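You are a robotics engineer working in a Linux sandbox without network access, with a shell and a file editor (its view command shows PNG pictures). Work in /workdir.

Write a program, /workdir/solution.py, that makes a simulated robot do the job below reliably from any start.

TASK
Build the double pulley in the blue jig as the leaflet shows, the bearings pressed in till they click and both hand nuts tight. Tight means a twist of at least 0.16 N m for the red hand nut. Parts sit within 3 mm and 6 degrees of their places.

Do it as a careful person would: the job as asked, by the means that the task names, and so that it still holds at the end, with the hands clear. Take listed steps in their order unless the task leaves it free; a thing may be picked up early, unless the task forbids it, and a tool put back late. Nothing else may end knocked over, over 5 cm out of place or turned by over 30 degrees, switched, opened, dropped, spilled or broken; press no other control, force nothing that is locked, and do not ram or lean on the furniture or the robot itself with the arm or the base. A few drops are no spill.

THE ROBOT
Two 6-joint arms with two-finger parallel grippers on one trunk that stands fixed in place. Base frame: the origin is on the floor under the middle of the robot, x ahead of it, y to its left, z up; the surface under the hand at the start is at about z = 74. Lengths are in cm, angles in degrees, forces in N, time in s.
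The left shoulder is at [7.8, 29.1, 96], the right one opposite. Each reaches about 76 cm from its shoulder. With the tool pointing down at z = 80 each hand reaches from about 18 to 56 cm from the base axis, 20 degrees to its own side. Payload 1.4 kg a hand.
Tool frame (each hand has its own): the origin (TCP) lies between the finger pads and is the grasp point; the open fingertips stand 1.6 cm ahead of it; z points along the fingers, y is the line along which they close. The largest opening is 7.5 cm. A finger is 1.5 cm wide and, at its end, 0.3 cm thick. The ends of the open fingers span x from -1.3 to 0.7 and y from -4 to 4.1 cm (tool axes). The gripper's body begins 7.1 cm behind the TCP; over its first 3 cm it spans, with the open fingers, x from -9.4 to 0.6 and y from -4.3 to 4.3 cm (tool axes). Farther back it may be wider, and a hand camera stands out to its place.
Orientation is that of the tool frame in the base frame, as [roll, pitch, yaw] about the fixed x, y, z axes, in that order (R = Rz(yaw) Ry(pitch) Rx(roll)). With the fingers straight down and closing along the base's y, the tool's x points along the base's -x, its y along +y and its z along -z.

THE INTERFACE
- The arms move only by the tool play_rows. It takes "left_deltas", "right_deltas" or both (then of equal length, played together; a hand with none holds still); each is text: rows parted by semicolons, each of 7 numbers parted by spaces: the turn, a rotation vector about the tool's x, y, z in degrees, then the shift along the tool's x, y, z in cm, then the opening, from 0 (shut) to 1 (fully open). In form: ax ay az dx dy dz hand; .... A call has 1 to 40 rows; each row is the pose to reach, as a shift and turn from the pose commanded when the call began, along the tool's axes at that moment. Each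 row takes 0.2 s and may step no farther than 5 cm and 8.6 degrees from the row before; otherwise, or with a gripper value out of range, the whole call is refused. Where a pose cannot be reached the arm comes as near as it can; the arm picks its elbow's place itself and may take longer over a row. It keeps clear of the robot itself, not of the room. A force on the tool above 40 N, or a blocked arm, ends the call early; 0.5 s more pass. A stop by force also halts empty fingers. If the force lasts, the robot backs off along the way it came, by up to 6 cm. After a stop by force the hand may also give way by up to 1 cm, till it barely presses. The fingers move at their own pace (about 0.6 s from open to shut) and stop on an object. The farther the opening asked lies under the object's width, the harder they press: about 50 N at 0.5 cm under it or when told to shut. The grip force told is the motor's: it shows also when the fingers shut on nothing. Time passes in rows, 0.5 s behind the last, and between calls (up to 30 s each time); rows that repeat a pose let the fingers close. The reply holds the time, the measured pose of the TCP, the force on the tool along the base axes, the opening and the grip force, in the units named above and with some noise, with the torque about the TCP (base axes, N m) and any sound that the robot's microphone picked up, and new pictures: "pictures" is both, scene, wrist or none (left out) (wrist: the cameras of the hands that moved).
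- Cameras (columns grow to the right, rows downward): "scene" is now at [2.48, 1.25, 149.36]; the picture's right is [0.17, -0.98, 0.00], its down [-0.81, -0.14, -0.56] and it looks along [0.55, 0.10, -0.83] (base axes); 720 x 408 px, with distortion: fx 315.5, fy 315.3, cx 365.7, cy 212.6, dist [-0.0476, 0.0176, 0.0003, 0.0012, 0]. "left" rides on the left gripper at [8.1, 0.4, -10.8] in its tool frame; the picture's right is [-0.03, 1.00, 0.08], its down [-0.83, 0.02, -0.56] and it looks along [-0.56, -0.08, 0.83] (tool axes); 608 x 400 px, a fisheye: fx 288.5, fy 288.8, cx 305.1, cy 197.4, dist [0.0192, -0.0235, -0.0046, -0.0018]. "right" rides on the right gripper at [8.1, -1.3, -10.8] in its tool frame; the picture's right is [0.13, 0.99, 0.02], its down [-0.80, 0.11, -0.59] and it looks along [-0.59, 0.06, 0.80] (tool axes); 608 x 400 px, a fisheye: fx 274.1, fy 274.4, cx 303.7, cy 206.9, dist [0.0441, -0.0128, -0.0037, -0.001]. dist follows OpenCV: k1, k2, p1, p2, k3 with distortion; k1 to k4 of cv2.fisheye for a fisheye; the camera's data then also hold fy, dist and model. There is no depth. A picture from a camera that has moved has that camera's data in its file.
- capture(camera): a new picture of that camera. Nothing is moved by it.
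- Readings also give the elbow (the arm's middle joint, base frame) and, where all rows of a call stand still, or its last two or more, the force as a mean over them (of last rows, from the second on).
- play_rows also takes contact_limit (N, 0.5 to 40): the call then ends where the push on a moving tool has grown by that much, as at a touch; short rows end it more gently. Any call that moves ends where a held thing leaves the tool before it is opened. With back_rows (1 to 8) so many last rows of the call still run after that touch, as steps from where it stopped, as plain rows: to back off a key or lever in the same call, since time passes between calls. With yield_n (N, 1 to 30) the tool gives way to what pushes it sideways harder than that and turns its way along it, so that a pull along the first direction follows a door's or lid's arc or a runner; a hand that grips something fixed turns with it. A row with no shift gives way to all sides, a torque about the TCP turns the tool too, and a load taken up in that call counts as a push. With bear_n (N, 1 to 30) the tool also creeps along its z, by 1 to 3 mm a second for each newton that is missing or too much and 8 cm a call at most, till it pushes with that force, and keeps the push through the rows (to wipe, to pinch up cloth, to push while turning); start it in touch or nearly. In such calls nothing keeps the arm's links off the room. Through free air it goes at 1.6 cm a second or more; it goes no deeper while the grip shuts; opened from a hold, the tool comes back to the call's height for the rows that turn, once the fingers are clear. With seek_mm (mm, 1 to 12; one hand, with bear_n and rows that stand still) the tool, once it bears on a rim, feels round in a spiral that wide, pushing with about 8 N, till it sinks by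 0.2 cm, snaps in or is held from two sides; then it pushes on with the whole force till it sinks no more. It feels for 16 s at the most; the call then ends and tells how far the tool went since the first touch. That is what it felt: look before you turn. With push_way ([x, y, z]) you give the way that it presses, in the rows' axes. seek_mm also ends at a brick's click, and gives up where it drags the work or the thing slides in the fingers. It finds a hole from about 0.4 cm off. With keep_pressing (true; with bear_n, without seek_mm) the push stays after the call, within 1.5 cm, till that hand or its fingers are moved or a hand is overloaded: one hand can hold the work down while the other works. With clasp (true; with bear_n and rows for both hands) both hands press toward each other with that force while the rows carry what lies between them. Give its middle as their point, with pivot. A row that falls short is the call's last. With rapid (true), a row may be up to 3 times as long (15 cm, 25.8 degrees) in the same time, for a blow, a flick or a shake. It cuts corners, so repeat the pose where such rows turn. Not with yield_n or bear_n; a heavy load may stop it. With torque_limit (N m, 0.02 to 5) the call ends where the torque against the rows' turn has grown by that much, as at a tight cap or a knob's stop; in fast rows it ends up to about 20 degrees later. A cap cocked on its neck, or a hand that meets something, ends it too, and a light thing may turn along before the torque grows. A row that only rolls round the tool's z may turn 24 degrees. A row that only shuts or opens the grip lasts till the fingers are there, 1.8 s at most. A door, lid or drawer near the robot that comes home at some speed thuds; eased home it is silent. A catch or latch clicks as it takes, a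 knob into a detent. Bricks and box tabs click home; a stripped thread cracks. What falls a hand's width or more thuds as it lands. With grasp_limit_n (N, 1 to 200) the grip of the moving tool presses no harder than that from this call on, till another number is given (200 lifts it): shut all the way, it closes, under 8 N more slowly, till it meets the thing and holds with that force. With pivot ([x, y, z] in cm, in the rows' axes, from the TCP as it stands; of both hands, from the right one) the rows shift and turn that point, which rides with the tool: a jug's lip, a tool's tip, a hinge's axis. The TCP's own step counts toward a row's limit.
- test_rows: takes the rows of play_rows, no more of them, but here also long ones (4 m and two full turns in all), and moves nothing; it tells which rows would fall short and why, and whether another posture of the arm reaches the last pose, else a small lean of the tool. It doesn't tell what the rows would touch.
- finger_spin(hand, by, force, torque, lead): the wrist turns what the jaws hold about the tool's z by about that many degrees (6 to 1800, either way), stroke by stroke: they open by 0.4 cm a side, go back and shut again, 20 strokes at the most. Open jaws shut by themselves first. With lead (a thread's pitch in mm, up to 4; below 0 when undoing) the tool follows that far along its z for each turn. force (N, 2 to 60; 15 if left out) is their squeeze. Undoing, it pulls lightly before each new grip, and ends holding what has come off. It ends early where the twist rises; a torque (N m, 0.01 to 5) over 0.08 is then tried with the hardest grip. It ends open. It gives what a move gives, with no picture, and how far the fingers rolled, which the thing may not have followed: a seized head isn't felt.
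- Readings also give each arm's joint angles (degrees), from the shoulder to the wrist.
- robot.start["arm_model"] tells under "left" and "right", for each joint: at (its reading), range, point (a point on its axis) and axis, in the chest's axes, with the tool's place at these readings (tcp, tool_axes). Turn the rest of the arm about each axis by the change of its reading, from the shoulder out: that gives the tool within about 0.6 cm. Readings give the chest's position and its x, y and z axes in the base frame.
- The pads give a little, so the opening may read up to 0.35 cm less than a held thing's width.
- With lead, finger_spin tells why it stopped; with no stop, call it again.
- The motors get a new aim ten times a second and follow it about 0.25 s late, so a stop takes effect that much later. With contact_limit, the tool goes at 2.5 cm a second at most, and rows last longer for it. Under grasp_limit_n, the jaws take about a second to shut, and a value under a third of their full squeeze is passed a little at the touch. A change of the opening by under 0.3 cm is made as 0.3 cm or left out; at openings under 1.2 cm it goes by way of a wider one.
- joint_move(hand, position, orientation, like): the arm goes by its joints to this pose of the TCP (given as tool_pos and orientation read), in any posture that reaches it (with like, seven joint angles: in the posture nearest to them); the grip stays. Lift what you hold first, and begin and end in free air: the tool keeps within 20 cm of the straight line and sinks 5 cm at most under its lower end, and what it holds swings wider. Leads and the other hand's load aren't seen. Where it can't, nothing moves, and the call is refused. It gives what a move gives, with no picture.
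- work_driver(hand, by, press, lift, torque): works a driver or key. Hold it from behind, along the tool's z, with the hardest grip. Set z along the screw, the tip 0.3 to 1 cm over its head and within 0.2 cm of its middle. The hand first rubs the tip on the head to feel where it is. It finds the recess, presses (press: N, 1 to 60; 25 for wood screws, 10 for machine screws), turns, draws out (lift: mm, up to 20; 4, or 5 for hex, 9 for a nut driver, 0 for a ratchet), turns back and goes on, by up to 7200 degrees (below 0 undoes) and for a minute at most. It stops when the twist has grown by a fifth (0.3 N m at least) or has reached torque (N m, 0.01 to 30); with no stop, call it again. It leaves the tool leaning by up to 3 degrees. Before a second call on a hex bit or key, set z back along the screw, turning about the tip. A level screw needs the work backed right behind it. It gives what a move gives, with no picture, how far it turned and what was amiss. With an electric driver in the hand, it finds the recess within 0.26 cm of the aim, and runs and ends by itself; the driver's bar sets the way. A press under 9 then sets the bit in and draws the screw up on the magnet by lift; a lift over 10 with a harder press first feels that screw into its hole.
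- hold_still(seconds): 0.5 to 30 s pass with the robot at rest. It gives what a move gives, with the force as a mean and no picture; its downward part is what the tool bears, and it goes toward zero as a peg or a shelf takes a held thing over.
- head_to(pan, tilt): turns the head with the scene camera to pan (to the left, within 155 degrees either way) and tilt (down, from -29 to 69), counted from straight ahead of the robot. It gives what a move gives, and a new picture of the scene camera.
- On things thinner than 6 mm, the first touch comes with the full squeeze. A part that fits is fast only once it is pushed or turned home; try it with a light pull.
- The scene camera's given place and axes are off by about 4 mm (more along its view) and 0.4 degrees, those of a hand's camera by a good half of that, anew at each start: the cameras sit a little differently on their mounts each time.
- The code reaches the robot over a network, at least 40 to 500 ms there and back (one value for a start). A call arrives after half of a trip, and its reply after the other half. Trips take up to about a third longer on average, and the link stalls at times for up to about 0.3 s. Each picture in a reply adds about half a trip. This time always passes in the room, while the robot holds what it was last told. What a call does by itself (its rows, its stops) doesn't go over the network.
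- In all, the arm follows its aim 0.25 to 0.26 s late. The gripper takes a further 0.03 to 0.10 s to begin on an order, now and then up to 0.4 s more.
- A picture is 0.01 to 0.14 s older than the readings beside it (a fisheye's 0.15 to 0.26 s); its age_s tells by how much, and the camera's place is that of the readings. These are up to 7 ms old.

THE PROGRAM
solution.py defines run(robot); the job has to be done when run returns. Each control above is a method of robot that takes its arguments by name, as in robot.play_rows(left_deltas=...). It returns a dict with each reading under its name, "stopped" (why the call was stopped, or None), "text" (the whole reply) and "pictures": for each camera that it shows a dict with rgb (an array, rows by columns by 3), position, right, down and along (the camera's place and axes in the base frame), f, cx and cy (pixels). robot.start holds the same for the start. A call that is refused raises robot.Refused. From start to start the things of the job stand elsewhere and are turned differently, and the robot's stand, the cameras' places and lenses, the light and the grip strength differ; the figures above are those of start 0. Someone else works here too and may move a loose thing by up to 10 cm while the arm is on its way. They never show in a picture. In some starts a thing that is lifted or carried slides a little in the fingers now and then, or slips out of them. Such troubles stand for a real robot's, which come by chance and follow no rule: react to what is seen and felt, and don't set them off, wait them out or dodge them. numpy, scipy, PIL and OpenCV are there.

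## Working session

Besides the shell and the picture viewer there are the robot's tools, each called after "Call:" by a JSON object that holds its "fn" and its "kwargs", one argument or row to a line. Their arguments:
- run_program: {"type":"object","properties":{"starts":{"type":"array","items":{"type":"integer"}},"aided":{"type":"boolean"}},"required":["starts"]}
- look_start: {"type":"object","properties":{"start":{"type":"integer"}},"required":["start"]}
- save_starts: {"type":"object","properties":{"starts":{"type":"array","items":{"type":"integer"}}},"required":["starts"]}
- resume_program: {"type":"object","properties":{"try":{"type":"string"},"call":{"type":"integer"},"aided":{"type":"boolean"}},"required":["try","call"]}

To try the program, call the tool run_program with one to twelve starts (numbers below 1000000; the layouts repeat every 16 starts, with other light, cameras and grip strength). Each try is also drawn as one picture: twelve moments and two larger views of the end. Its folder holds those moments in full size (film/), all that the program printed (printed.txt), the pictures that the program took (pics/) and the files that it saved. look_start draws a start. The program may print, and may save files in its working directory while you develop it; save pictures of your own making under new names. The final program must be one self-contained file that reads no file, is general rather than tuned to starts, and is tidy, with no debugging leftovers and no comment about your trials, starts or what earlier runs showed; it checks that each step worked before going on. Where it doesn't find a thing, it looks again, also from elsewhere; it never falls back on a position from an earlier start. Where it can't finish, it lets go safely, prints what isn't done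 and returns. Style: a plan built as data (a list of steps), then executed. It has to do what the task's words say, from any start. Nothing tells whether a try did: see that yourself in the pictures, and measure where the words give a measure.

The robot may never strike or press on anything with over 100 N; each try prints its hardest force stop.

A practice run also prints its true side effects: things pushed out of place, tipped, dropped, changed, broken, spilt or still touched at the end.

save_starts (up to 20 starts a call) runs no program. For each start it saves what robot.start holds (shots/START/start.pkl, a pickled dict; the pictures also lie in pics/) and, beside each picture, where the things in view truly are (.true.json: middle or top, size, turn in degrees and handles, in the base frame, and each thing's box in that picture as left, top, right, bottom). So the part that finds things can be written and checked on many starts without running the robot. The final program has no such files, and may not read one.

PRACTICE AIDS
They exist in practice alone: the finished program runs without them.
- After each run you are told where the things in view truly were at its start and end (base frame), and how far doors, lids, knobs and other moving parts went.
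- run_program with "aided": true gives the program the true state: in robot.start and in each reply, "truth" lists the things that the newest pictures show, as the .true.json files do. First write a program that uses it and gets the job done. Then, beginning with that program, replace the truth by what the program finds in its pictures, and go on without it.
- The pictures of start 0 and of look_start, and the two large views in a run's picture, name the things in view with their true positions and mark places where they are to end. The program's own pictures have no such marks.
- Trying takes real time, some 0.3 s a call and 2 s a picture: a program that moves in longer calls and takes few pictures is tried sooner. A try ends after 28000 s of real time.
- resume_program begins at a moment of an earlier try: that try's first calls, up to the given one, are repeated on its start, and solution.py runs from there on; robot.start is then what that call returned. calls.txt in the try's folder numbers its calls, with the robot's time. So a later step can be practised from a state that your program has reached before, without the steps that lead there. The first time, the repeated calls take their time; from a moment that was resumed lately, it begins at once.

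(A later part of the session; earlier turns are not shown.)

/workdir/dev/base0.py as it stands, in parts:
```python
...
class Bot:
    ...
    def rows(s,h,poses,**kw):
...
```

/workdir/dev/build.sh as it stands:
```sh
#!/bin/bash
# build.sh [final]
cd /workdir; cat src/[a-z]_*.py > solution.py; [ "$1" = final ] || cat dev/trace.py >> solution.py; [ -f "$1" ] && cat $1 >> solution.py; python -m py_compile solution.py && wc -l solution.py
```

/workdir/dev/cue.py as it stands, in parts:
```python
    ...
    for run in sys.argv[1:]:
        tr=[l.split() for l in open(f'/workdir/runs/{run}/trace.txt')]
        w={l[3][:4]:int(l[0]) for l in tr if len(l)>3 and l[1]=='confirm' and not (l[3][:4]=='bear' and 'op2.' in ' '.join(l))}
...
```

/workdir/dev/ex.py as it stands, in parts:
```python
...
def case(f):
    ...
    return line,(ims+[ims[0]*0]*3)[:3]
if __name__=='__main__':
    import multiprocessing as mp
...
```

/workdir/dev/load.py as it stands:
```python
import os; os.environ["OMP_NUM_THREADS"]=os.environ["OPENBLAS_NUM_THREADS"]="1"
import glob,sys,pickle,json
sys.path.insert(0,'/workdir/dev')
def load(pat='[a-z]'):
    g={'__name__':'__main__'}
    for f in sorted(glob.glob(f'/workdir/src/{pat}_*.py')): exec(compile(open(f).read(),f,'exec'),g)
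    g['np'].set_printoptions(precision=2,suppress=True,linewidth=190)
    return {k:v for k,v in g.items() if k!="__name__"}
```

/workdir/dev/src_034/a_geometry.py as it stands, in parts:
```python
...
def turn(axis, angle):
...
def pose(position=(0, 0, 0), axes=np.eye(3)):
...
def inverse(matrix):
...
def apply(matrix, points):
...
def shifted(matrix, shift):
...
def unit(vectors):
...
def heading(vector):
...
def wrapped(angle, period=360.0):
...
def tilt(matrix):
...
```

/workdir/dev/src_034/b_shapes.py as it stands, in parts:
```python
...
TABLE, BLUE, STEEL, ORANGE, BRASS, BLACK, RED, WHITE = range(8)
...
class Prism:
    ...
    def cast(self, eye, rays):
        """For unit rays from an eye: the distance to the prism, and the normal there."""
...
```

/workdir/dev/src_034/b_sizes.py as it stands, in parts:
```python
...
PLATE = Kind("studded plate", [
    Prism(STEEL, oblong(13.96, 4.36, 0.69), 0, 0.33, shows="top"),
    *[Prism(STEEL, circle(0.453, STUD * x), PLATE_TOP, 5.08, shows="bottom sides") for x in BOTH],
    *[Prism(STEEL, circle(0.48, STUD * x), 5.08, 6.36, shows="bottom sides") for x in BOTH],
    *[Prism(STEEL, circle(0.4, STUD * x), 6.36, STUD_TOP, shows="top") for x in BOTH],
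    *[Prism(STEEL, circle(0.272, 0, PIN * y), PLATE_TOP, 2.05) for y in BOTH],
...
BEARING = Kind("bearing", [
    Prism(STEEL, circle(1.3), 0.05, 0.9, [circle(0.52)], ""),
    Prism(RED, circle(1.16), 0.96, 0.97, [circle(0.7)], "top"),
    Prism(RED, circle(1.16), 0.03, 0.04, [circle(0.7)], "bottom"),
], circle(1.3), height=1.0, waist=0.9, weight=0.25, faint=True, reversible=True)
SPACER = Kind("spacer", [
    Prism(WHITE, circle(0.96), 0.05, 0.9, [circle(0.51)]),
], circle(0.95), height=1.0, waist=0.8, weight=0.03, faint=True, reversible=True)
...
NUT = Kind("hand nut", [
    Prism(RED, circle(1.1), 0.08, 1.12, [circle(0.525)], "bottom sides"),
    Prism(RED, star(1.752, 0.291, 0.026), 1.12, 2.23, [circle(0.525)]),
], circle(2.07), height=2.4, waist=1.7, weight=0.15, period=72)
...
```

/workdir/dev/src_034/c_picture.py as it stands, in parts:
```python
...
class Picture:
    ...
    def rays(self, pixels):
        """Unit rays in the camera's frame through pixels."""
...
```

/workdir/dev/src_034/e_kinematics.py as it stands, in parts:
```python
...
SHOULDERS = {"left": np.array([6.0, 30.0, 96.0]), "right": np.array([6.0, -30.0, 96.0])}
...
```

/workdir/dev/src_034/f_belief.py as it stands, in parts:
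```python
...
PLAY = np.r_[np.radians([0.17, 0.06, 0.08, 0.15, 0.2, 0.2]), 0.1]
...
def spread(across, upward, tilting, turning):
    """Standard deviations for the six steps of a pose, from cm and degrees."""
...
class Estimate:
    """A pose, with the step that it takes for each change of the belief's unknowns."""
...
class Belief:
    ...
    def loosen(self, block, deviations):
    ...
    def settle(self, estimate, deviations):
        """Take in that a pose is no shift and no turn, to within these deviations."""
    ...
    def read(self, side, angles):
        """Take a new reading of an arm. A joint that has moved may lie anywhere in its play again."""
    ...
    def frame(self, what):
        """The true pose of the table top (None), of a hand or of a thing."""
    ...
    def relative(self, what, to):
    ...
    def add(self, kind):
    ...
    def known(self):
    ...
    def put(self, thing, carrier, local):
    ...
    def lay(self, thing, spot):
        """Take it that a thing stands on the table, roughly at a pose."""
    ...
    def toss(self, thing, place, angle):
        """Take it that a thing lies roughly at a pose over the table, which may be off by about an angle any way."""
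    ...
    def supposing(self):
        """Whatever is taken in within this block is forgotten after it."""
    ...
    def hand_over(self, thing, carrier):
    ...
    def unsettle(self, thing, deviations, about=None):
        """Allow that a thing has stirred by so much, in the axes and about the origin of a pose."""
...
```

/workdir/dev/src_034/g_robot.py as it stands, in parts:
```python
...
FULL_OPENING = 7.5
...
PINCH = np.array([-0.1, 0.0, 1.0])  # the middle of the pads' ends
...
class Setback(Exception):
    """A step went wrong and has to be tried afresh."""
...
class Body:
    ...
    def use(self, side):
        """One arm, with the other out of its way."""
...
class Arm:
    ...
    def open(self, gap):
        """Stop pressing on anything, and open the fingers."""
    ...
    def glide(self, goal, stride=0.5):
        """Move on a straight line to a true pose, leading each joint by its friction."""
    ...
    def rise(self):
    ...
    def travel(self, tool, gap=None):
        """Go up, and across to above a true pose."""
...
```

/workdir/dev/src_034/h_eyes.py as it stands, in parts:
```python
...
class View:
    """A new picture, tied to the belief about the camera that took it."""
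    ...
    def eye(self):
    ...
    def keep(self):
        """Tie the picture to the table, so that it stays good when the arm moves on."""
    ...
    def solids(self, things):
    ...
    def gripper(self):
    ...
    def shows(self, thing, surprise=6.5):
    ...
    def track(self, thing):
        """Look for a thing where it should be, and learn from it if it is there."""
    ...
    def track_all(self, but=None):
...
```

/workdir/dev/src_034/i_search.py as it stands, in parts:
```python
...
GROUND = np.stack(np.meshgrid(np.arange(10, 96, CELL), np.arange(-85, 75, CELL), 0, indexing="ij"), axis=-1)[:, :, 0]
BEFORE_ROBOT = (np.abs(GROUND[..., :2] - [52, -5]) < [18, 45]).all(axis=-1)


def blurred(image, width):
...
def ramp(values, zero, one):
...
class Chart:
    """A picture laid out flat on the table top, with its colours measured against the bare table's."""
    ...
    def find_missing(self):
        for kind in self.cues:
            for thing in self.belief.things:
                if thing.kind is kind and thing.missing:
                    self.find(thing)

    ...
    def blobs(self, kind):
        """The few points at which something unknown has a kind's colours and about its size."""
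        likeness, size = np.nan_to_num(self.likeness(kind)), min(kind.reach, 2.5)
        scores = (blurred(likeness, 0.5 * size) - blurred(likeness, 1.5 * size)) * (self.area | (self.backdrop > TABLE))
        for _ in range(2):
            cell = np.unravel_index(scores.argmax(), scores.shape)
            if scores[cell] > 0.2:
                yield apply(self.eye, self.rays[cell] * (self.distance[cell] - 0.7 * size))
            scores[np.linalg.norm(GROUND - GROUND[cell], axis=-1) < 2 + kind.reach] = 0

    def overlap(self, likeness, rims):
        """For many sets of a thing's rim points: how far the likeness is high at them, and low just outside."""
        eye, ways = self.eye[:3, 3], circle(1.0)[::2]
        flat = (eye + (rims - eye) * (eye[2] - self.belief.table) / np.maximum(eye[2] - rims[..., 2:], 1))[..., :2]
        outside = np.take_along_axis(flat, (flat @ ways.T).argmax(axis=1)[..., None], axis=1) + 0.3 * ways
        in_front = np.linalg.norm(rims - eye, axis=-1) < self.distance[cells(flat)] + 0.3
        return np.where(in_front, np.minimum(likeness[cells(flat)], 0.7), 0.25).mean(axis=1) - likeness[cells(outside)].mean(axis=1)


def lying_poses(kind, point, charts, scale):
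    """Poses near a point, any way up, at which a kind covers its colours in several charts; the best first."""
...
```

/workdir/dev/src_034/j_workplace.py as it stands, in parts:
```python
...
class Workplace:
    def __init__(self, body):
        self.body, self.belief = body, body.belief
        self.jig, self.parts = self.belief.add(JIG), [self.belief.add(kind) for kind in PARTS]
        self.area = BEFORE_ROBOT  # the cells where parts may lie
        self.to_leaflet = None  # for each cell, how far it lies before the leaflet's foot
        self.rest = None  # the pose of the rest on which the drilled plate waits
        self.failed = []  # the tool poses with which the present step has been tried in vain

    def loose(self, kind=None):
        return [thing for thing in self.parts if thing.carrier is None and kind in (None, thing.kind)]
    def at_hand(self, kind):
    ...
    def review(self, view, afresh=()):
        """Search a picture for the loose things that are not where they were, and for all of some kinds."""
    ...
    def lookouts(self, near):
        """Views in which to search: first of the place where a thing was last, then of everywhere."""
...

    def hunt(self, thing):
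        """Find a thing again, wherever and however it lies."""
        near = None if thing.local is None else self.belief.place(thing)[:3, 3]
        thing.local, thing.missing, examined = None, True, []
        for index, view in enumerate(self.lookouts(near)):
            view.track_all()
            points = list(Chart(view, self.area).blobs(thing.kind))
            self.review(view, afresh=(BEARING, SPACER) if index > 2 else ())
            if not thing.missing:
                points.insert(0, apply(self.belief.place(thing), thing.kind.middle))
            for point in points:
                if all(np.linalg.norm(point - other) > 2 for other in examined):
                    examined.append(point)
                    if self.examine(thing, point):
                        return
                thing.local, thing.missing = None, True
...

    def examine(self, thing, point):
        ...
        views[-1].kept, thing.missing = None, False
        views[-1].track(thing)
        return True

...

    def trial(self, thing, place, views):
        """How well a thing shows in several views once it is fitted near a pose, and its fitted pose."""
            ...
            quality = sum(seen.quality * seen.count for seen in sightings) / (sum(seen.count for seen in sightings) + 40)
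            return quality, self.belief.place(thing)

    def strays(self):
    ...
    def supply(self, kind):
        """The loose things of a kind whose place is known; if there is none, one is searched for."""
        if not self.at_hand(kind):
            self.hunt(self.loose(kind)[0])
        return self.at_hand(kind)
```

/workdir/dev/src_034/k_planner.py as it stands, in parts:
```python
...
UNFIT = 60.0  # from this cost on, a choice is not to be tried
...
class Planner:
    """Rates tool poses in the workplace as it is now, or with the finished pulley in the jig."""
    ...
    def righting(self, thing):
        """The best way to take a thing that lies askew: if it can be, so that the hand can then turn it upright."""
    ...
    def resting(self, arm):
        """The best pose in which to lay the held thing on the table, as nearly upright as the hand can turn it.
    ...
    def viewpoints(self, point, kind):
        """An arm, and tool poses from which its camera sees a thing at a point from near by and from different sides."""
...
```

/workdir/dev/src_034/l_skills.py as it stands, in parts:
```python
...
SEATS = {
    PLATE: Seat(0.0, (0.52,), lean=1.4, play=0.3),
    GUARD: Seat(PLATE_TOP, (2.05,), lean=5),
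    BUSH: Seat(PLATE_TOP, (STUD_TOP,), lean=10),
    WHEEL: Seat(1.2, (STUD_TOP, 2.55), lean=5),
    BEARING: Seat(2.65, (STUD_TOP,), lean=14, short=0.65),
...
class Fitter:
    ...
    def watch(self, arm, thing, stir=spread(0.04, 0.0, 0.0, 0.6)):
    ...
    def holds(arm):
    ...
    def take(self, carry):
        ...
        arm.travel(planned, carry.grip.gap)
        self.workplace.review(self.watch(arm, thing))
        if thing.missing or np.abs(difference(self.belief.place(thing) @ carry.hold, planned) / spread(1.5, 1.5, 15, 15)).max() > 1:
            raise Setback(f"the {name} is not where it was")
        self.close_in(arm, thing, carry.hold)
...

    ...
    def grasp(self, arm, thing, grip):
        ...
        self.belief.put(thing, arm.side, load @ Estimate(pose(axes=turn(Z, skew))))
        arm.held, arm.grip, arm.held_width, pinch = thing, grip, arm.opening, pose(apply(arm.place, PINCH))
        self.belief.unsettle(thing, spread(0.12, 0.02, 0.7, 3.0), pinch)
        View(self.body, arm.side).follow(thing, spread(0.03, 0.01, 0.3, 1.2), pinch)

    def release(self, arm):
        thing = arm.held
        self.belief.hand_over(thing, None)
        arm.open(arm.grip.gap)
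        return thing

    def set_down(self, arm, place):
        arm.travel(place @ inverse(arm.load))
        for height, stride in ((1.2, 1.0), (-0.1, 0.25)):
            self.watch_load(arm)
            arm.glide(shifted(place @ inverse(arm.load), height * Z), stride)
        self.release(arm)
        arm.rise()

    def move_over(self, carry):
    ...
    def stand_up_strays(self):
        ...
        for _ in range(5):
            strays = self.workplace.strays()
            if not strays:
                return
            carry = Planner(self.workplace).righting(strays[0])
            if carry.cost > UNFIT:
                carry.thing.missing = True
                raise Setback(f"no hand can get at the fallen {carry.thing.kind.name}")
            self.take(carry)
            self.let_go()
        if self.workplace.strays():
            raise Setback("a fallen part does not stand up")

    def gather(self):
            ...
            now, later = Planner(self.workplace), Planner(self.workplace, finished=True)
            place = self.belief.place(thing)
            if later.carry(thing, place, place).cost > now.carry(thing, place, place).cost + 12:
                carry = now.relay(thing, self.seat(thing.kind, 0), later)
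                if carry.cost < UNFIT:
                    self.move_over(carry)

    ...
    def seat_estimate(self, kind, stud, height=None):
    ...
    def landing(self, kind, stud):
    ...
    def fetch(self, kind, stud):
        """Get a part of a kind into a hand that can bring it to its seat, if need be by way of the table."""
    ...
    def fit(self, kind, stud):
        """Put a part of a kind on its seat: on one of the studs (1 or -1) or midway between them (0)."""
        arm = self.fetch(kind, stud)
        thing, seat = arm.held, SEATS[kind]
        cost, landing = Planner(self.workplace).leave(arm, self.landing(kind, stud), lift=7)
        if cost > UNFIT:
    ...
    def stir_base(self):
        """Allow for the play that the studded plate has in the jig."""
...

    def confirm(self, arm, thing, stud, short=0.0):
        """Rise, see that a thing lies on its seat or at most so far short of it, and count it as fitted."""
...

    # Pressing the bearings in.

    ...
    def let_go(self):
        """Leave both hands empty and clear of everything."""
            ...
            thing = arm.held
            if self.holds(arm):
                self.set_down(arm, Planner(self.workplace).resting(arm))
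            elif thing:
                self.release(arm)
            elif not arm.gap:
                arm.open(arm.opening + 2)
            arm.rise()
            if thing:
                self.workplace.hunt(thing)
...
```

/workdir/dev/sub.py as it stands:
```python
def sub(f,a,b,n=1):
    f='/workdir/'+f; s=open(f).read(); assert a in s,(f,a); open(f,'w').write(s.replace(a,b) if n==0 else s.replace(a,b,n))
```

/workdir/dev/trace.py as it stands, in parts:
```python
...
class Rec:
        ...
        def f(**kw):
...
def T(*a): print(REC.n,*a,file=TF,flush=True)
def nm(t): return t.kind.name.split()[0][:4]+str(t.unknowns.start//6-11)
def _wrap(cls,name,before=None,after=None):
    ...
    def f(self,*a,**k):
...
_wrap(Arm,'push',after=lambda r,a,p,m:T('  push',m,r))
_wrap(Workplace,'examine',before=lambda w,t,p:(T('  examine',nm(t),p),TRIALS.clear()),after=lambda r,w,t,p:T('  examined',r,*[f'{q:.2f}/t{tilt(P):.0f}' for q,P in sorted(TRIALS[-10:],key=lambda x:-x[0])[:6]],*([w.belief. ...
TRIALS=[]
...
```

```bash
cd /workdir/dev && cat > /tmp/e1.py <<'EOF'
import sys; sys.path.insert(0,'/workdir/dev')
from sub import sub
import re
W='src/j_workplace.py'; L='src/l_skills.py'; I='src/i_search.py'
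sub(W,'''        self.failed = []  # the tool poses with which the present step has been tried in vain
''','''        self.failed = []  # the tool poses with which the present step has been tried in vain
        self.handled = None  # the thing that was last in a hand, until it is seen where it lies
''')
s=open('/workdir/'+W).read()
a=s.index('    def hunt(self, thing):'); b=s.index('    def trial(self')
new='''    def account(self, bound_for=None):
        """Find out what became of the thing last handled. If it was over the pose it was bound for, it may lie there."""
        thing = self.handled
        if thing:
            near = None if thing.local is None else self.belief.place(thing)[:3, 3]
            was_over = near is not None and bound_for is not None and np.linalg.norm(near[:2] - bound_for[:2, 3]) < 3
            if not (was_over and self.examine(thing, bound_for)):
                self.hunt(thing, near)
        self.handled = None

    def hunt(self, thing, near):
        """Find a thing again, wherever and however it lies."""
        thing.local, thing.missing, examined = None, True, []
        for index, view in enumerate(self.lookouts(near)):
            view.track_all()
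            guesses = [pose(point - thing.kind.middle) for point in Chart(view, self.area).blobs(thing.kind)]
            self.review(view, afresh=(BEARING, SPACER) if index > 2 else ())
            if not thing.missing:
                guesses.insert(0, self.belief.place(thing))
            for guess in guesses:
                if all(np.linalg.norm((guess - other)[:3, 3]) > 2 for other in examined):
                    examined.append(guess)
                    if self.examine(thing, guess):
                        return
                thing.local, thing.missing = None, True
        raise Setback(f"no {thing.kind.name} is to be seen")

    def examine(self, thing, guess):
        """Look closely from several sides for a thing near a pose. Returns whether it is there, and takes in how it lies."""
        kind, belief, thing.local, thing.missing = thing.kind, self.belief, None, True
        side, tools = Planner(self).viewpoints(apply(guess, kind.middle), kind)
        if not tools:
            return False
        arm, views = self.body.use(side), []
        for tool in tools:
            arm.travel(tool, FULL_OPENING)
            arm.glide(tool, stride=1.0)
            views.append(View(self.body, side))
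            views[-1].track_all()
            views[-1].keep()
        quality, place = self.best_lie(thing, guess, views)
        place = inverse(belief.place(None)) @ place
        stands = tilt(place) < 12 and abs(place[2, 3]) < 0.4
        if quality < (0.42 if stands else 0.48):
            return False
        if stands:
            belief.lay(thing, pose(place[:3, 3] * [1, 1, 0], turn(Z, heading(place[:3, 0]))))
        else:
            belief.toss(thing, place, 4)
        views[-1].kept, thing.missing = None, False
        for view in views[-1 if stands else 0:]:
            view.track(thing)
        return True

    def best_lie(self, thing, guess, views):
        """The pose near a guess, any way up, at which a thing shows best in several views, and how well it does."""
        kind, scale = thing.kind, self.belief.scale
        places = lying_poses(kind, apply(guess, kind.middle), [Chart(view, self.area) for view in views], scale)[:24]
        places += [shifted(guess, up * Z) for up in (self.belief.table - guess[2, 3], -0.5, 0, 0.7, 1.4, 2.1)]
        for count in (5, 1):
            trials = sorted((self.trial(thing, place, views) for place in places), key=lambda trial: -trial[0])[:count]
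            places = [place @ over for _, place in trials for over in (np.eye(4), pose(kind.height * scale * Z, turn(X, 180)))]
        return trials[0][0], min(places, key=tilt) if kind.reversible else places[0]

'''
open('/workdir/'+W,'w').write(s[:a]+new+s[b:])
sub(W,'''            return quality, self.belief.place(thing)
''','''            place = self.belief.place(thing)
            sunk = self.belief.table - apply(place, thing.kind.rims * self.belief.scale)[:, 2].min()
            return quality * ramp(sunk, 1.0, 0.3), place
''')
sub(W,'''        if not self.at_hand(kind):
            self.hunt(self.loose(kind)[0])
''','''        if not self.at_hand(kind):
            self.handled = self.loose(kind)[0]
            self.account()
''')
sub(W,"self.handled = None  # the thing that was last in a hand, until it is seen where it lies","self.handled = None  # the thing last reached for, until it is seen where it lies")
sub(I,'''            for thing in self.belief.things:
                if thing.kind is kind and thing.missing:''','''            for thing in sorted(self.belief.things, key=lambda thing: thing.local is None):
                if thing.kind is kind and thing.missing:''')
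sub(I,'''        scores = (blurred(likeness, 0.5 * size) - blurred(likeness, 1.5 * size)) * (self.area | (self.backdrop > TABLE))
''','''        scores = blurred(likeness, 0.5 * size) - blurred(likeness, 1.5 * size)
        scores *= (self.area | (self.backdrop > TABLE)) & IN_REACH
''')
sub(I,'''BEFORE_ROBOT = (np.abs(GROUND[..., :2] - [52, -5]) < [18, 45]).all(axis=-1)
''','''BEFORE_ROBOT = (np.abs(GROUND[..., :2] - [52, -5]) < [18, 45]).all(axis=-1)
IN_REACH = np.any([np.linalg.norm((GROUND - shoulder)[..., :2], axis=-1) < 70 for shoulder in SHOULDERS.values()], axis=0)
''')
# skills
sub(L,'''        arm.held, arm.grip, arm.held_width, pinch = thing, grip, arm.opening, pose(apply(arm.place, PINCH))
''','''        arm.held, arm.grip, arm.held_width, self.workplace.handled = thing, grip, arm.opening, thing
        pinch = pose(apply(arm.place, PINCH))
''')
sub(L,'''        self.workplace.review(self.watch(arm, thing))

    def stand_up''','''        if not self.watch(arm, thing).shows(thing):
            raise Setback(f"the {thing.kind.name} does not stand where it was put")
        self.workplace.handled = None

    def stand_up''')
sub(L,'''            strays = self.workplace.strays()
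            if not strays:
                return
            carry = Planner(self.workplace).righting(strays[0])
            if carry.cost > UNFIT:
                carry.thing.missing = True
                raise Setback(f"no hand can get at the fallen {carry.thing.kind.name}")
            self.take(carry)
            self.let_go()
        if self.workplace.strays():
            raise Setback("a fallen part does not stand up")
''','''            self.workplace.account()
            strays = self.workplace.strays()
            if not strays:
                return
            carry, self.workplace.handled = Planner(self.workplace).righting(strays[0]), strays[0]
            if carry.cost > UNFIT:
                raise Setback(f"no hand can get at the fallen {carry.thing.kind.name}")
            self.take(carry)
            self.let_go()
        raise Setback("a fallen part does not stand up")
''')
sub(L,'''        arm = self.fetch(kind, stud)
        thing, seat = arm.held, SEATS[kind]
''','''        seat = SEATS[kind]
        self.workplace.account(self.landing(kind, stud))
        if any(self.accept(thing, stud, seat.short) for thing in self.workplace.at_hand(kind)):
            return
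        arm = self.fetch(kind, stud)
''')
sub(L,'''        self.release(arm)
        self.confirm(arm, thing, stud, seat.short)
''','''        self.confirm(arm, self.release(arm), stud, seat.short)
''')
s=open('/workdir/'+L).read()
a=s.index('    def confirm(self'); b=s.index('    # Pressing the bearings in.')
new='''    def seat_for(self, thing, stud):
        """A thing's seat, turned as the thing is."""
        yaw = heading(self.belief.relative(thing, self.base).place[:3, 0])
        return self.seat_estimate(thing.kind, stud) @ Estimate(pose(axes=turn(Z, yaw)))

    def confirm(self, arm, thing, stud, short=0.0):
        """Rise, and see that a thing lies on its seat or at most so far short of it."""
        self.belief.put(thing, thing.carrier, self.belief.frame(thing.carrier).inverse() @ self.seat_for(thing, stud))
        self.belief.unsettle(thing, spread(0.1, 0.2 + short / 3, 1.5 + 5 * short, 1.5))
        arm.rise()
        self.stir_base()
        if not (self.watch(arm, thing, spread(0.03, 0.05, 0.4, 0.5)).shows(thing) and self.accept(thing, stud, short)):
            raise Setback(f"the {thing.kind.name} does not lie on its seat")

    def accept(self, thing, stud, short):
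        """Count a thing as fitted if it is on its seat or at most so far short of it. Returns whether it is."""
        kind, seated = thing.kind, self.seat_for(thing, stud).inverse() @ self.belief.frame(thing)
        askew = 0 if stud else wrapped(heading(self.belief.relative(thing, self.base).place[:3, 0]), 180)
        if (np.abs(seated.place[:3, 3]) > 0.27 + short * Z).any() or tilt(seated.place) > SEATS[kind].lean or abs(askew) > 8:
            return False
        across, upward = 0.2 if kind is PLATE else 0.05, 0.1 if kind is NUT else 0.04
        self.belief.settle(seated, spread(across, upward + short, 0.4 + 20 * short, np.inf))
        self.belief.hand_over(thing, self.base)
        self.fitted[kind, stud], self.workplace.handled = thing, None
        return True

'''
open('/workdir/'+L,'w').write(s[:a]+new+s[b:])
sub(L,'''            thing = arm.held
            if self.holds(arm):
                self.set_down(arm, Planner(self.workplace).resting(arm))
            elif thing:
                self.release(arm)
            elif not arm.gap:
                arm.open(arm.opening + 2)
            arm.rise()
            if thing:
                self.workplace.hunt(thing)
''','''            if self.holds(arm):
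                self.set_down(arm, Planner(self.workplace).resting(arm))
            elif arm.held:
                self.release(arm)
            elif not arm.gap:
                arm.open(arm.opening + 2)
            arm.rise()
''')
sub('dev/trace.py',"T('  examine',nm(t),p)","T('  examine',nm(t),p[:3,3])")
EOF
python3 /tmp/e1.py && grep -n "SHOULDERS =" ../src/*.py && cat p_drop.py
```

```text
../src/e_kinematics.py:5:SHOULDERS = {"left": np.array([6.0, 30.0, 96.0]), "right": np.array([6.0, -30.0, 96.0])}


def _drop(f,kind,done):
    f.stand_up_strays()
    if done: return
    arm=f.fetch(kind,0); done.append(1); rs=np.random.default_rng(int(abs(f.belief.scale)*1e6)+REC.n)
    P=Planner(f.workplace).resting(arm)@inverse(arm.load); arm.travel(P)
    arm.glide(pose(arm.place[:3,3]-rs.uniform(2,7)*Z,arm.place[:3,:3]@turn(Y,rs.choice([-1,1])*rs.uniform(15,35))@turn(X,rs.uniform(-10,10))),1.0)
    arm.gap=7.5; arm.play([arm.command]*3); arm.gap=0; arm.play([arm.command]*3)
    raise Setback('test drop')
def build_plan(): return [Step('survey',Fitter.survey)]+[Step('drop '+k.name,_drop,(k,[])) for k in (GUARD,NUT,BUSH,SPACER,NUT,BEARING,WHEEL)]+[Step('end',Fitter.withdraw)]
_co2=carry_out
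def carry_out(f,s): _co2(f,s); return True
TRIES=4
```

```bash
cd /workdir/dev && python3 - <<'EOF'
from sub import sub
sub('src/j_workplace.py','''        for view in views[-1 if stands else 0:]:
            view.track(thing)
''','''        views[-1].track(thing)
''')
EOF
cat > p_seat.py <<'EOF'


_fit=Fitter.fit; SEEN=set(); _cf=Fitter.confirm
def fit(f,kind,stud):
    if (kind,stud) not in SEEN:
        SEEN.add((kind,stud))
        with f.belief.supposing():
            T('ABSENT'); f.workplace.examine(f.workplace.loose(kind)[0],f.landing(kind,stud))
        for s in SHOULDERS: f.belief.loosen(f.belief.plays[s],PLAY)
    _fit(f,kind,stud)
Fitter.fit=fit
def confirm(f,arm,thing,stud,short=0.0):
    if thing not in SEEN:
        SEEN.add(thing); raise Setback('PRESENT')
    _cf(f,arm,thing,stud,short)
Fitter.confirm=confirm
_bp=build_plan
def build_plan(): return [s for s in _bp() if 'tight' not in s.text]
EOF
cat >> trace.py <<'EOF'
def _acc(f,t,stud,short):
    P=(f.seat_for(t,stud).inverse()@f.belief.frame(t)).place
    if np.linalg.norm(P[:2,3])<3 and sys._getframe(2).f_code.co_name!='confirm': T('  accept?',nm(t),P[:3,3],f't{tilt(P):.1f}')
_wrap(Fitter,'accept',before=_acc)
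EOF
grep -hE "move_ove" ../runs/0{29,31,34}_*/trace.txt | awk '{print $4,$5,$6}' | sed 's/base.*//' | tr '\n' ';'; ./build.sh dev/p_seat.py
```

```text
bear11 q0.88/0.6/69 ;2280 solution.py
```

Call:
{"fn": "run_program", "kwargs": {
  "starts": [22,25,17,20],
  "aided": true
}}

```text
start 22: the program ran to its end; ended at 1816 s after 681 calls; force stops 0; side effects: none; picture: runs/035_start22/film.png
truly, at the start (base frame, cm): studded side plate middle [54.4, 37.3, 76.4], turned -11.0 degrees; orange cable guard middle [33.5, 27.4, 75.3], turned -29.0 degrees; drilled side plate middle [51.9, -21.8, 74.6], turned -65.0 degrees; brass bush middle [46.6, 24.7, 74.3], turned -55.0 degrees; black pulley wheel middle [37.9, 35.9, 74.3], turned -4.0 degrees; white spacer middle [45.1, 19.1, 73.7], turned 48.0 degrees; brass bush middle [31.6, 13.5, 74.3], turned 45.0 degrees; black pulley wheel middle [39.2, -21.2, 74.3], turned 107.0 degrees; white spacer middle [36.7, -9.8, 73.7], turned -110.0 degrees; ball bearing middle [53.0, 8.3, 73.7], turned -149.0 degrees; red hand nut middle [32.4, -31.2, 74.4], turned -173.0 degrees; ball bearing middle [30.9, 8.6, 73.7], turned -105.0 degrees; red hand nut middle [33.0, 0.2, 74.4], turned 67.0 degrees; plate rest middle [52.2, -22.2, 73.8], turned -92.0 degrees
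truly, at the end (base frame, cm): studded side plate middle [45.6, 4.7, 78.3], turned -89.0 degrees; orange cable guard middle [45.5, 4.7, 77.6], turned -90.0 degrees; drilled side plate middle [45.5, 4.7, 79.9], turned 90.0 degrees; black pulley wheel middle [45.6, 0.3, 77.4], turned -63.0 degrees; black pulley wheel middle [45.6, 9.2, 77.4], turned 160.0 degrees; red hand nut middle [45.4, 9.2, 82.2], turned 168.0 degrees; red hand nut middle [45.6, 0.4, 82.2], turned 98.0 degrees; yellow weight plate middle [31.6, 85.9, 76.9], turned 1.0 degrees; red weight plate middle [31.5, 90.3, 78.8], turned 1.0 degrees
To lay the studded plate in the jig: PRESENT.
To stand the guard on its pins: PRESENT.
To put the first bush on: PRESENT.
To put the second bush on: PRESENT.
To put the first wheel on: PRESENT.
To put the second wheel on: PRESENT.
To put the first bearing on: PRESENT.
To put the second bearing on: PRESENT.
To put the first spacer on: PRESENT.
To put the second spacer on: PRESENT.
To lay the drilled plate on: PRESENT.
To put the first hand nut on: PRESENT.
To put the second hand nut on: PRESENT.
The pulley is built.

start 25: the program ran to its end; ended at 1916 s after 785 calls; force stops 0; side effects: none; picture: runs/035_start25/film.png
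truly, at the start (base frame, cm): studded side plate middle [52.0, 30.8, 77.1], turned -97.0 degrees; orange cable guard middle [37.4, 19.7, 76.0], turned 158.0 degrees; drilled side plate middle [52.3, -17.6, 75.4], turned 67.0 degrees; brass bush middle [62.4, -11.5, 75.0], turned 118.0 degrees; black pulley wheel middle [34.2, 45.5, 75.0], turned 124.0 degrees; white spacer middle [62.1, 12.8, 74.4], turned -29.0 degrees; brass bush middle [39.9, 28.1, 75.0], turned 126.0 degrees; black pulley wheel middle [44.4, -28.3, 75.0], turned -54.0 degrees; white spacer middle [31.0, -11.7, 74.4], turned -6.0 degrees; ball bearing middle [60.5, 7.3, 74.4], turned -84.0 degrees; red hand nut middle [33.0, 31.4, 75.1], turned -13.0 degrees; ball bearing middle [33.3, -24.6, 74.4], turned -165.0 degrees; red hand nut middle [31.0, 9.7, 75.1], turned -86.0 degrees; plate rest middle [52.8, -17.6, 74.6], turned -122.0 degrees
truly, at the end (base frame, cm): studded side plate middle [52.1, 9.3, 79.1], turned -89.0 degrees; orange cable guard middle [52.1, 9.3, 78.3], turned 91.0 degrees; drilled side plate middle [52.1, 9.3, 80.6], turned 92.0 degrees; black pulley wheel middle [52.1, 4.8, 78.2], turned 32.0 degrees; black pulley wheel middle [52.0, 13.8, 78.2], turned -23.0 degrees; red hand nut middle [51.9, 13.7, 82.9], turned -117.0 degrees; red hand nut middle [52.3, 4.6, 82.9], turned -46.0 degrees
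To lay the studded plate in the jig: PRESENT.
To stand the guard on its pins: PRESENT.
To put the first bush on: PRESENT.
To put the second bush on: PRESENT.
To put the first wheel on: PRESENT.
To put the second wheel on: PRESENT.
To put the first bearing on: PRESENT.
To put the second bearing on: PRESENT.
To put the first spacer on: the spacer does not show between the fingers.
To put the first spacer on: PRESENT.
To put the second spacer on: PRESENT.
To lay the drilled plate on: PRESENT.
To put the first hand nut on: PRESENT.
To put the second hand nut on: PRESENT.
The pulley is built.

start 17: the program ran to its end; ended at 1936 s after 880 calls; force stops 0; side effects: none; picture: runs/035_start17/film.png
truly, at the start (base frame, cm): studded side plate middle [68.4, 36.3, 76.5], turned -79.0 degrees; orange cable guard middle [61.0, 4.1, 75.4], turned -94.0 degrees; drilled side plate middle [63.6, -17.7, 74.9], turned 129.0 degrees; brass bush middle [40.8, -10.3, 74.4], turned -8.0 degrees; black pulley wheel middle [37.1, -22.2, 74.5], turned -22.0 degrees; white spacer middle [35.7, -1.6, 73.9], turned 32.0 degrees; brass bush middle [52.2, -15.7, 74.4], turned 50.0 degrees; black pulley wheel middle [51.8, 39.2, 74.5], turned 120.0 degrees; white spacer middle [64.6, -30.4, 73.9], turned 3.0 degrees; ball bearing middle [38.2, 14.8, 73.9], turned -141.0 degrees; red hand nut middle [41.5, 11.4, 74.6], turned -169.0 degrees; ball bearing middle [32.1, 10.3, 73.9], turned -139.0 degrees; red hand nut middle [27.9, 33.8, 74.6], turned -88.0 degrees
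truly, at the end (base frame, cm): studded side plate middle [52.6, 3.7, 78.4], turned -82.0 degrees; orange cable guard middle [52.5, 3.7, 77.7], turned -82.0 degrees; drilled side plate middle [52.5, 3.8, 79.9], turned 98.0 degrees; black pulley wheel middle [53.2, -0.7, 77.5], turned 31.0 degrees; black pulley wheel middle [52.0, 8.1, 77.5], turned 59.0 degrees; red hand nut middle [51.8, 8.2, 82.1], turned 141.0 degrees; red hand nut middle [53.1, -0.6, 82.1], turned 142.0 degrees
To lay the studded plate in the jig: PRESENT.
To stand the guard on its pins: PRESENT.
To put the first bush on: PRESENT.
To put the second bush on: PRESENT.
To put the first wheel on: PRESENT.
To put the second wheel on: PRESENT.
To put the first bearing on: PRESENT.
To put the second bearing on: PRESENT.
To put the first spacer on: PRESENT.
To put the second spacer on: PRESENT.
To lay the drilled plate on: PRESENT.
To put the first hand nut on: PRESENT.
To put the second hand nut on: PRESENT.
The pulley is built.

start 20: the program ran to its end; ended at 1529 s after 686 calls; force stops 0; side effects: none; picture: runs/035_start20/film.png
truly, at the start (base frame, cm): studded side plate middle [57.5, -10.4, 77.8], turned -157.0 degrees; orange cable guard middle [28.6, -48.7, 76.6], turned -94.0 degrees; drilled side plate middle [44.6, -58.3, 76.1], turned 61.0 degrees; brass bush middle [41.5, -26.6, 75.6], turned 88.0 degrees; black pulley wheel middle [70.6, -26.2, 75.7], turned -55.0 degrees; white spacer middle [42.9, -19.9, 75.1], turned -172.0 degrees; brass bush middle [61.2, -49.7, 75.6], turned 160.0 degrees; black pulley wheel middle [35.8, -45.3, 75.7], turned 123.0 degrees; white spacer middle [47.4, -64.3, 75.1], turned 46.0 degrees; ball bearing middle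 [49.3, 2.1, 75.1], turned -145.0 degrees; red hand nut middle [30.8, -38.1, 75.8], turned -118.0 degrees; ball bearing middle [41.8, -37.3, 75.1], turned -121.0 degrees; red hand nut middle [62.3, -36.2, 75.8], turned -101.0 degrees; plate rest middle [44.2, -58.4, 75.2], turned -99.0 degrees
truly, at the end (base frame, cm): studded side plate middle [50.5, -38.1, 79.7], turned -122.0 degrees; orange cable guard middle [50.4, -38.1, 79.0], turned -122.0 degrees; drilled side plate middle [50.5, -38.0, 81.3], turned -122.0 degrees; brass bush middle [48.0, -41.9, 78.0], turned 72.0 degrees; black pulley wheel middle [52.8, -34.2, 78.8], turned -18.0 degrees; white spacer middle [48.1, -41.9, 80.6], turned 163.0 degrees; brass bush middle [52.8, -34.2, 78.0], turned 126.0 degrees; black pulley wheel middle [48.1, -41.9, 78.8], turned 179.0 degrees; white spacer middle [52.9, -34.2, 80.6], turned 82.0 degrees; ball bearing middle [52.8, -34.2, 79.6], turned 164.0 degrees; red hand nut middle [48.2, -42.1, 83.6], turned -78.0 degrees; ball bearing middle [48.1, -41.9, 79.6], turned -111.0 degrees; red hand nut middle [52.9, -34.4, 83.6], turned -79.0 degrees; plate rest middle [44.2, -58.4, 75.2], turned -99.0 degrees
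To lay the studded plate in the jig: PRESENT.
To stand the guard on its pins: PRESENT.
To put the first bush on: PRESENT.
To put the second bush on: PRESENT.
To put the first wheel on: PRESENT.
To put the second wheel on: PRESENT.
To put the first bearing on: PRESENT.
To put the second bearing on: PRESENT.
To put the first spacer on: PRESENT.
To put the second spacer on: PRESENT.
To lay the drilled plate on: PRESENT.
To put the first hand nut on: PRESENT.
To put the second hand nut on: PRESENT.
The pulley is built.
```

```bash
cd /workdir/dev && cat > seat.py <<'EOF'
import glob,sys,re
for d in sorted(glob.glob('/workdir/runs/'+sys.argv[1])):
    print('==',d[-11:]); mode=None; out=''
    for l in open(d+'/trace.txt'):
        w=l.split()
        if w[1]=='STEP':
            if out: print(out)
            out=''
        if w[1]=='ABSENT': mode='A'
        if 'PRESENT' in l: mode='P'
        if w[1]=='examine' and not out: out=w[2][:4]
        if w[1]=='examined': out+=f" | {mode}{w[0]} {w[2][0]} {w[3] if len(w)>3 else ''}"
        if w[1]=='accept?': out+=' '+' '.join(w[3:])
        if w[1]=='right': out+=' RIGHT'
EOF
python3 seat.py '035*' | sed -E 's/([[ -])0\./\1./g' | cut -c1-170
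```

```text
== 035_start17
stud | A48 F .27/t0 | P105 T .68/t1 [-.35 -.10 -.29] t1.5 RIGHT | P136 T .72/t0
guar | A173 F .24/t180 | P208 T .82/t179 [.27 -.03 .18] t1.8 RIGHT | P240 T .83/t180
bush | A274 F .19/t180 | P307 T .53/t2 [.00 .03 .02] t2.0
bush | A320 F .21/t180 | P355 T .59/t1 [-.01 -.10 -.04] t3.7
whee | A369 F .21/t0 | P412 T .64/t1 [.07 -.03 .02] t1.2
whee | A422 F .30/t7 | P456 T .60/t0 [.09 -.11 -.03] t0.3
bear | A469 F .24/t46 | P504 T .62/t179 [.02 .01 .14] t3.3
bear | A517 T .49/t25 | P554 T .65/t175 [.03 -.07 .65] t7.0
spac | A614 T .51/t161 | P651 T .65/t177 [.04 -.01 -.00] t0.7
spac | A664 F .47/t171 | P699 T .62/t179 [-.08 .13 .01] t2.4
dril | A710 F .30/t176 | P766 T .65/t179 [.20 .05 .16] t1.0
hand | A775 F .08/t180 | P808 T .64/t1 [.06 .12 -.08] t3.0
hand | A818 F .11/t0 | P879 T .61/t2 [-.19 .03 .01] t3.2
== 035_start20
stud | A23 F .20/t0 | P53 T .71/t0 [.01 .15 .05] t0.9
guar | A64 F .21/t179 | P101 T .79/t179 [.06 -.15 -.04] t1.2
bush | A113 F .19/t180 | P154 T .63/t1 [-.01 .13 .10] t3.5
bush | A166 F .22/t176 | P201 T .57/t1 [-.03 -.00 .04] t0.2
whee | A213 F .33/t124 | P254 T .59/t0 [-.13 .00 -.07] t1.0
whee | A266 F .18/t0 | P307 T .61/t0 [-.12 .08 -.05] t0.8
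bear | A319 F .08/t0 | P354 T .59/t173 [-.01 -.09 .65] t7.2
bear | A366 F .07/t180 | P403 T .58/t179 [.07 -.05 .15] t0.7
spac | A475 T .49/t175 | P514 T .68/t177 [.10 -.02 -.03] t3.4
spac | A526 F .47/t143 | P559 T .62/t179 [.01 .08 -.01] t3.2
dril | A569 F .30/t173 | P601 T .65/t179 [-.12 -.07 -.10] t2.2
hand | A610 F .11/t180 | P643 T .66/t1 [.25 .14 .19] t4.2
hand | A652 F .09/t180 | P685 T .66/t1 [-.02 .04 .02] t1.3
== 035_start22
stud | A24 F .20/t180 | P56 T .69/t0 [.05 .09 -.05] t0.6
guar | A67 F .19/t180 | P102 T .82/t180 [.08 .01 .14] t0.8
bush | A115 F .23/t1 | P152 T .68/t1 [-.10 -.02 .07] t1.3
bush | A165 F .21/t176 | P198 T .61/t1 [.05 .01 .04] t0.4
whee | A211 F .31/t98 | P252 T .65/t1 [.08 -.05 .05] t0.4
whee | A265 F .21/t0 | P307 T .54/t0 [-.06 -.03 -.05] t0.3
bear | A320 F .15/t162 | P360 T .54/t172 [.04 -.05 .48] t6.3
bear | A372 F .10/t180 | P405 T .58/t179 [-.00 -.03 .13] t3.0
spac | A466 T .54/t10 | P503 T .68/t178 [-.03 .06 -.02] t3.8
spac | A515 T .52/t168 | P548 T .62/t178 [-.04 .03 .01] t1.3
dril | A558 F .32/t173 | P593 T .65/t179 [.04 -.04 -.03] t0.8
hand | A602 F .10/t0 | P635 T .66/t1 [.02 -.05 .02] t1.0
hand | A644 F .08/t179 | P680 T .69/t1 [.13 -.06 .12] t4.2
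== 035_start25
stud | A24 F .24/t0 | P60 T .66/t1 [-.20 -.01 -.23] t1.6 RIGHT | P91 T .69/t0
guar | A124 F .20/t180 | P159 T .82/t179 [.13 -.03 .20] t1.1
bush | A171 F .22/t180 | P204 T .55/t1 [-.02 -.03 .07] t1.0
bush | A216 F .23/t180 | P280 T .50/t2 [-.01 .01 .00] t2.5
whee | A291 F .33/t92 | P327 T .57/t0 [.09 -.05 .06] t0.2
whee | A338 F .21/t0 | P398 T .56/t1 [-.13 -.12 -.07] t1.5
bear | A410 F .08/t30 | P448 T .59/t180 [-.01 .04 .13] t2.0
bear | A460 F .25/t41 | P493 T .57/t178 [-.06 .01 .13] t3.2
spac | A551 F .43/t162 | P591 T .62/t178 [.06 -.00 -.02] t1.8
spac | A603 F .46/t170 | A618 T .68/t178 | P653 T .61/t177 [.04 .09 -.00] t2.5
dril | A663 F .31/t9 | P702 T .68/t179 [-.26 -.01 .21] t1.2
hand | A711 F .10/t180 | P742 T .66/t1 [-.00 .01 -.09] t1.3
hand | A751 F .09/t1 | P784 T .69/t0 [.15 -.04 -.01] t0.3
```

```bash
cd /workdir/dev && cat > ex3.py <<'EOF'
from ex import *
import re
def tagged(run):
    mode=None; out=[]
    for l in open(f'/workdir/runs/{run}/trace.txt'):
        w=l.split()
        if w[1]=='ABSENT': mode='A'
        if 'PRESENT' in l: mode='P'
        if w[1]=='examine': k=w[2][:4]
        if w[1]=='examined' and len(w)>3: out.append((f'/workdir/runs/{run}/ex{w[0]}.pkl',k,mode,float(w[3].split('/')[0])))
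    return out
def feat(c):
    f,k,mode,q0=c; w,thing,point,views,u=case(f); q,P=w.best_lie(thing,pose(point-thing.kind.middle),views); b=w.belief
    b.toss(thing,inverse(b.place(None))@P,1); rows=[]
    others=[t for t in b.known() if t is not thing]
    for v in views:
        ch=Chart(v,w.area); _,owner,mat,_=cast(v.solids([thing,*others])+v.gripper(),ch.rays.reshape(-1,3)); m=(owner==0)&(mat!=STEEL)&(ch.backdrop.ravel()>=0)
        rows.append([ch.hues[h].ravel()[m] for h in (RED,BLUE,BLACK,BRASS,ORANGE,WHITE)])
    r=np.hstack(rows).mean(axis=1); true=u is not None and np.linalg.norm(apply(P,thing.kind.middle)-u['centre'])<2.5
    return f"{f.split('runs/')[1][:-4].replace('start','').replace('/ex',':')} {k} {mode or ('P' if true else 'A')} q{q:.2f} t{tilt(P):.0f} z{P[2,3]-b.table:.1f} {r}".replace('0.','.')
if __name__=='__main__':
    import multiprocessing as mp
    C=[c for d in sorted(glob.glob('/workdir/runs/'+sys.argv[1])) for c in tagged(d.split('/')[-1]) if c[1] in sys.argv[2] and c[3]>0.36]
    print('\n'.join(sorted(mp.Pool(2).map(feat,C,1),key=lambda l:l.split()[1:3])))
EOF
python3 ex3.py '03[45]*' spac,bear
```

```text
035_17:517 bear A q.48 t25 z8.1 [.11 .04 .36 .00 .20 .63]
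034_16:427 bear P q.63 t12 z5.2 [.86 .00 .00 .00 .61 .02]
034_16:459 bear P q.66 t1 z.0 [.79 .00 .00 .00 .61 .12]
034_24:497 bear P q.69 t1 z-.0 [.68 .00 .00 .00 .66 .18]
035_17:504 bear P q.62 t2 z4.6 [.81 .00 .00 .00 .58 .12]
035_17:554 bear P q.65 t6 z5.1 [.81 .00 .00 .00 .29 .02]
035_20:354 bear P q.59 t7 z5.2 [.72 .00 .00 .00 .07 .15]
035_20:403 bear P q.58 t1 z4.8 [.77 .00 .00 .00 .02 .09]
035_22:360 bear P q.54 t8 z5.0 [.78 .00 .00 .00 .52 .10]
035_22:405 bear P q.58 t1 z4.6 [.85 .00 .00 .00 .58 .05]
035_25:448 bear P q.59 t0 z4.7 [.79 .00 .00 .00 .52 .02]
035_25:493 bear P q.57 t2 z4.7 [.79 .00 .00 .00 .60 .09]
034_22:465 spac A q.36 t18 z-.1 [.03 .00 .03 .10 .70 .16]
034_22:508 spac A q.39 t35 z.6 [.02 .00 .16 .03 .57 .32]
034_22:658 spac A q.41 t46 z1.4 [.01 .00 .05 .02 .32 .15]
034_22:797 spac A q.21 t0 z.5 [.00 .00 .00 .00 .00 .60]
034_22:824 spac A q.37 t14 z-.2 [.03 .00 .04 .11 .72 .16]
034_22:991 spac A q.21 t0 z.5 [.00 .00 .00 .00 .00 .79]
035_17:614 spac A q.52 t18 z4.8 [.67 .00 .05 .00 .51 .18]
035_17:664 spac A q.42 t24 z8.3 [.09 .00 .04 .00 .16 .66]
035_20:475 spac A q.47 t17 z4.7 [.58 .00 .07 .00 .06 .23]
035_20:526 spac A q.51 t13 z4.8 [.64 .00 .07 .00 .07 .21]
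035_22:466 spac A q.54 t12 z4.9 [.56 .00 .09 .00 .45 .21]
035_22:515 spac A q.50 t16 z4.7 [.56 .00 .09 .00 .51 .21]
035_25:551 spac A q.47 t7 z4.7 [.65 .00 .03 .00 .48 .06]
035_25:603 spac A q.51 t19 z4.9 [.32 .00 .21 .00 .30 .42]
035_25:618 spac A q.68 t2 z-.1 [.00 .00 .18 .00 .00 .77]
034_16:653 spac P q.48 t24 z5.4 [.03 .00 .11 .00 .02 .94]
034_16:685 spac P q.79 t0 z.0 [.00 .00 .05 .00 .00 .92]
034_24:56 spac P q.74 t1 z-.0 [.00 .00 .11 .00 .00 .68]
034_25:463 spac P q.56 t3 z.0 [.00 .00 .18 .00 .00 .99]
035_17:651 spac P q.64 t3 z5.4 [.02 .00 .01 .00 .02 .95]
035_17:699 spac P q.63 t1 z5.4 [.02 .00 .06 .00 .03 .92]
035_20:514 spac P q.68 t3 z5.5 [.02 .00 .09 .00 .00 .95]
035_20:559 spac P q.61 t1 z5.5 [.05 .00 .11 .00 .01 .87]
035_22:503 spac P q.68 t1 z5.4 [.02 .00 .04 .00 .00 .96]
035_22:548 spac P q.62 t2 z5.4 [.03 .00 .12 .00 .05 .90]
035_25:591 spac P q.62 t2 z5.5 [.01 .00 .12 .00 .00 .97]
035_25:653 spac P q.60 t3 z5.5 [.01 .00 .18 .00 .02 .92]
```

```bash
cd /workdir/dev && python3 - <<'EOF'
from sub import sub
W='src/j_workplace.py'; L='src/l_skills.py'; I='src/i_search.py'
sub(I,'''    def overlap(self, likeness, rims):
''','''    def agreement(self, thing):
        """How far a thing, where it is taken to be, shows the colours of its materials."""
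        solids = self.view.solids([thing])
        near = np.linalg.norm(np.cross(self.rays, apply(solids[0][1], thing.kind.middle)), axis=-1) < thing.kind.reach + 1
        distance, _, materials, _ = cast(solids, np.vstack([self.rays[near], unit(solids[0][1][:3, 3])]))
        in_front = (distance[:-1] < self.distance[near]) & (self.backdrop[near] >= 0)
        agreed = sum(hue[near][in_front & (materials[:-1] == material)].sum() for material, hue in self.hues.items())
        return (agreed + 2) / (in_front.sum() + 5)

    def overlap(self, likeness, rims):
''')
EOF
python3 - <<'EOF'
import re
s=open('/workdir/dev/ex3.py').read()
a=s.index('    b.toss(thing'); b=s.index('    return f"{f.split')
s=s[:a]+'''    charts=[Chart(v,w.area) for v in views]; b.toss(thing,inverse(b.place(None))@P,1); t0=time.time()
    r=np.array([c.agreement(thing) for c in charts]); true=u is not None and np.linalg.norm(apply(P,thing.kind.middle)-u['centre'])<2.5
    return k,('P' if true else 'A'),round(q,2),round(r.mean(),2),time.time()-t0
if __name__=='__main__':
    import multiprocessing as mp,itertools
    C=[c for d in sorted(glob.glob('/workdir/runs/'+sys.argv[1])) for c in tagged(d.split('/')[-1]) if (sys.argv[2]=='all' or c[1] in sys.argv[2]) and c[3]>0.36]
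    R=sorted(mp.Pool(2).map(feat,C,1))
    for k,g in itertools.groupby(R,key=lambda r:r[:2]): print(*k,*[f'{100*r[2]:.0f}/{100*r[3]:.0f}' for r in g])
    print(np.mean([r[4] for r in R]))
'''
open('/workdir/dev/ex3.py','w').write(s)
EOF
timeout 570 python3 ex3.py '03[45]*' all
```

```text
bear A 48/62
bear P 54/53 57/60 58/56 58/65 59/56 59/59 62/59 63/50 65/44 66/57 69/40
bush P 50/93 54/83 55/70 57/74 58/88 58/92 59/83 59/97 60/67 61/93 63/87 68/91 69/76
dril P 28/89 43/81 46/89 65/97
guar P 79/97 82/87 82/94 82/97 83/99 83/99
hand P 61/97 64/99 66/97 66/97 66/98 66/99 68/98 69/99 72/96
spac A 21/59 21/76 36/18 37/17 39/32 41/18 42/69 47/8 47/26 50/26 51/22 51/40 52/21 54/23
spac P 48/91 56/71 60/90 61/85 62/88 62/95 63/91 64/92 68/78 68/93 68/93 74/40 79/92
stud A 32/90
stud P 66/98 67/89 68/90 69/91 69/98 71/83 71/96 71/99 72/88
whee P 54/95 56/95 56/95 57/93 59/96 60/78 61/94 64/91 65/97 74/98 76/95 76/98 78/90
0.021863937377929688
```

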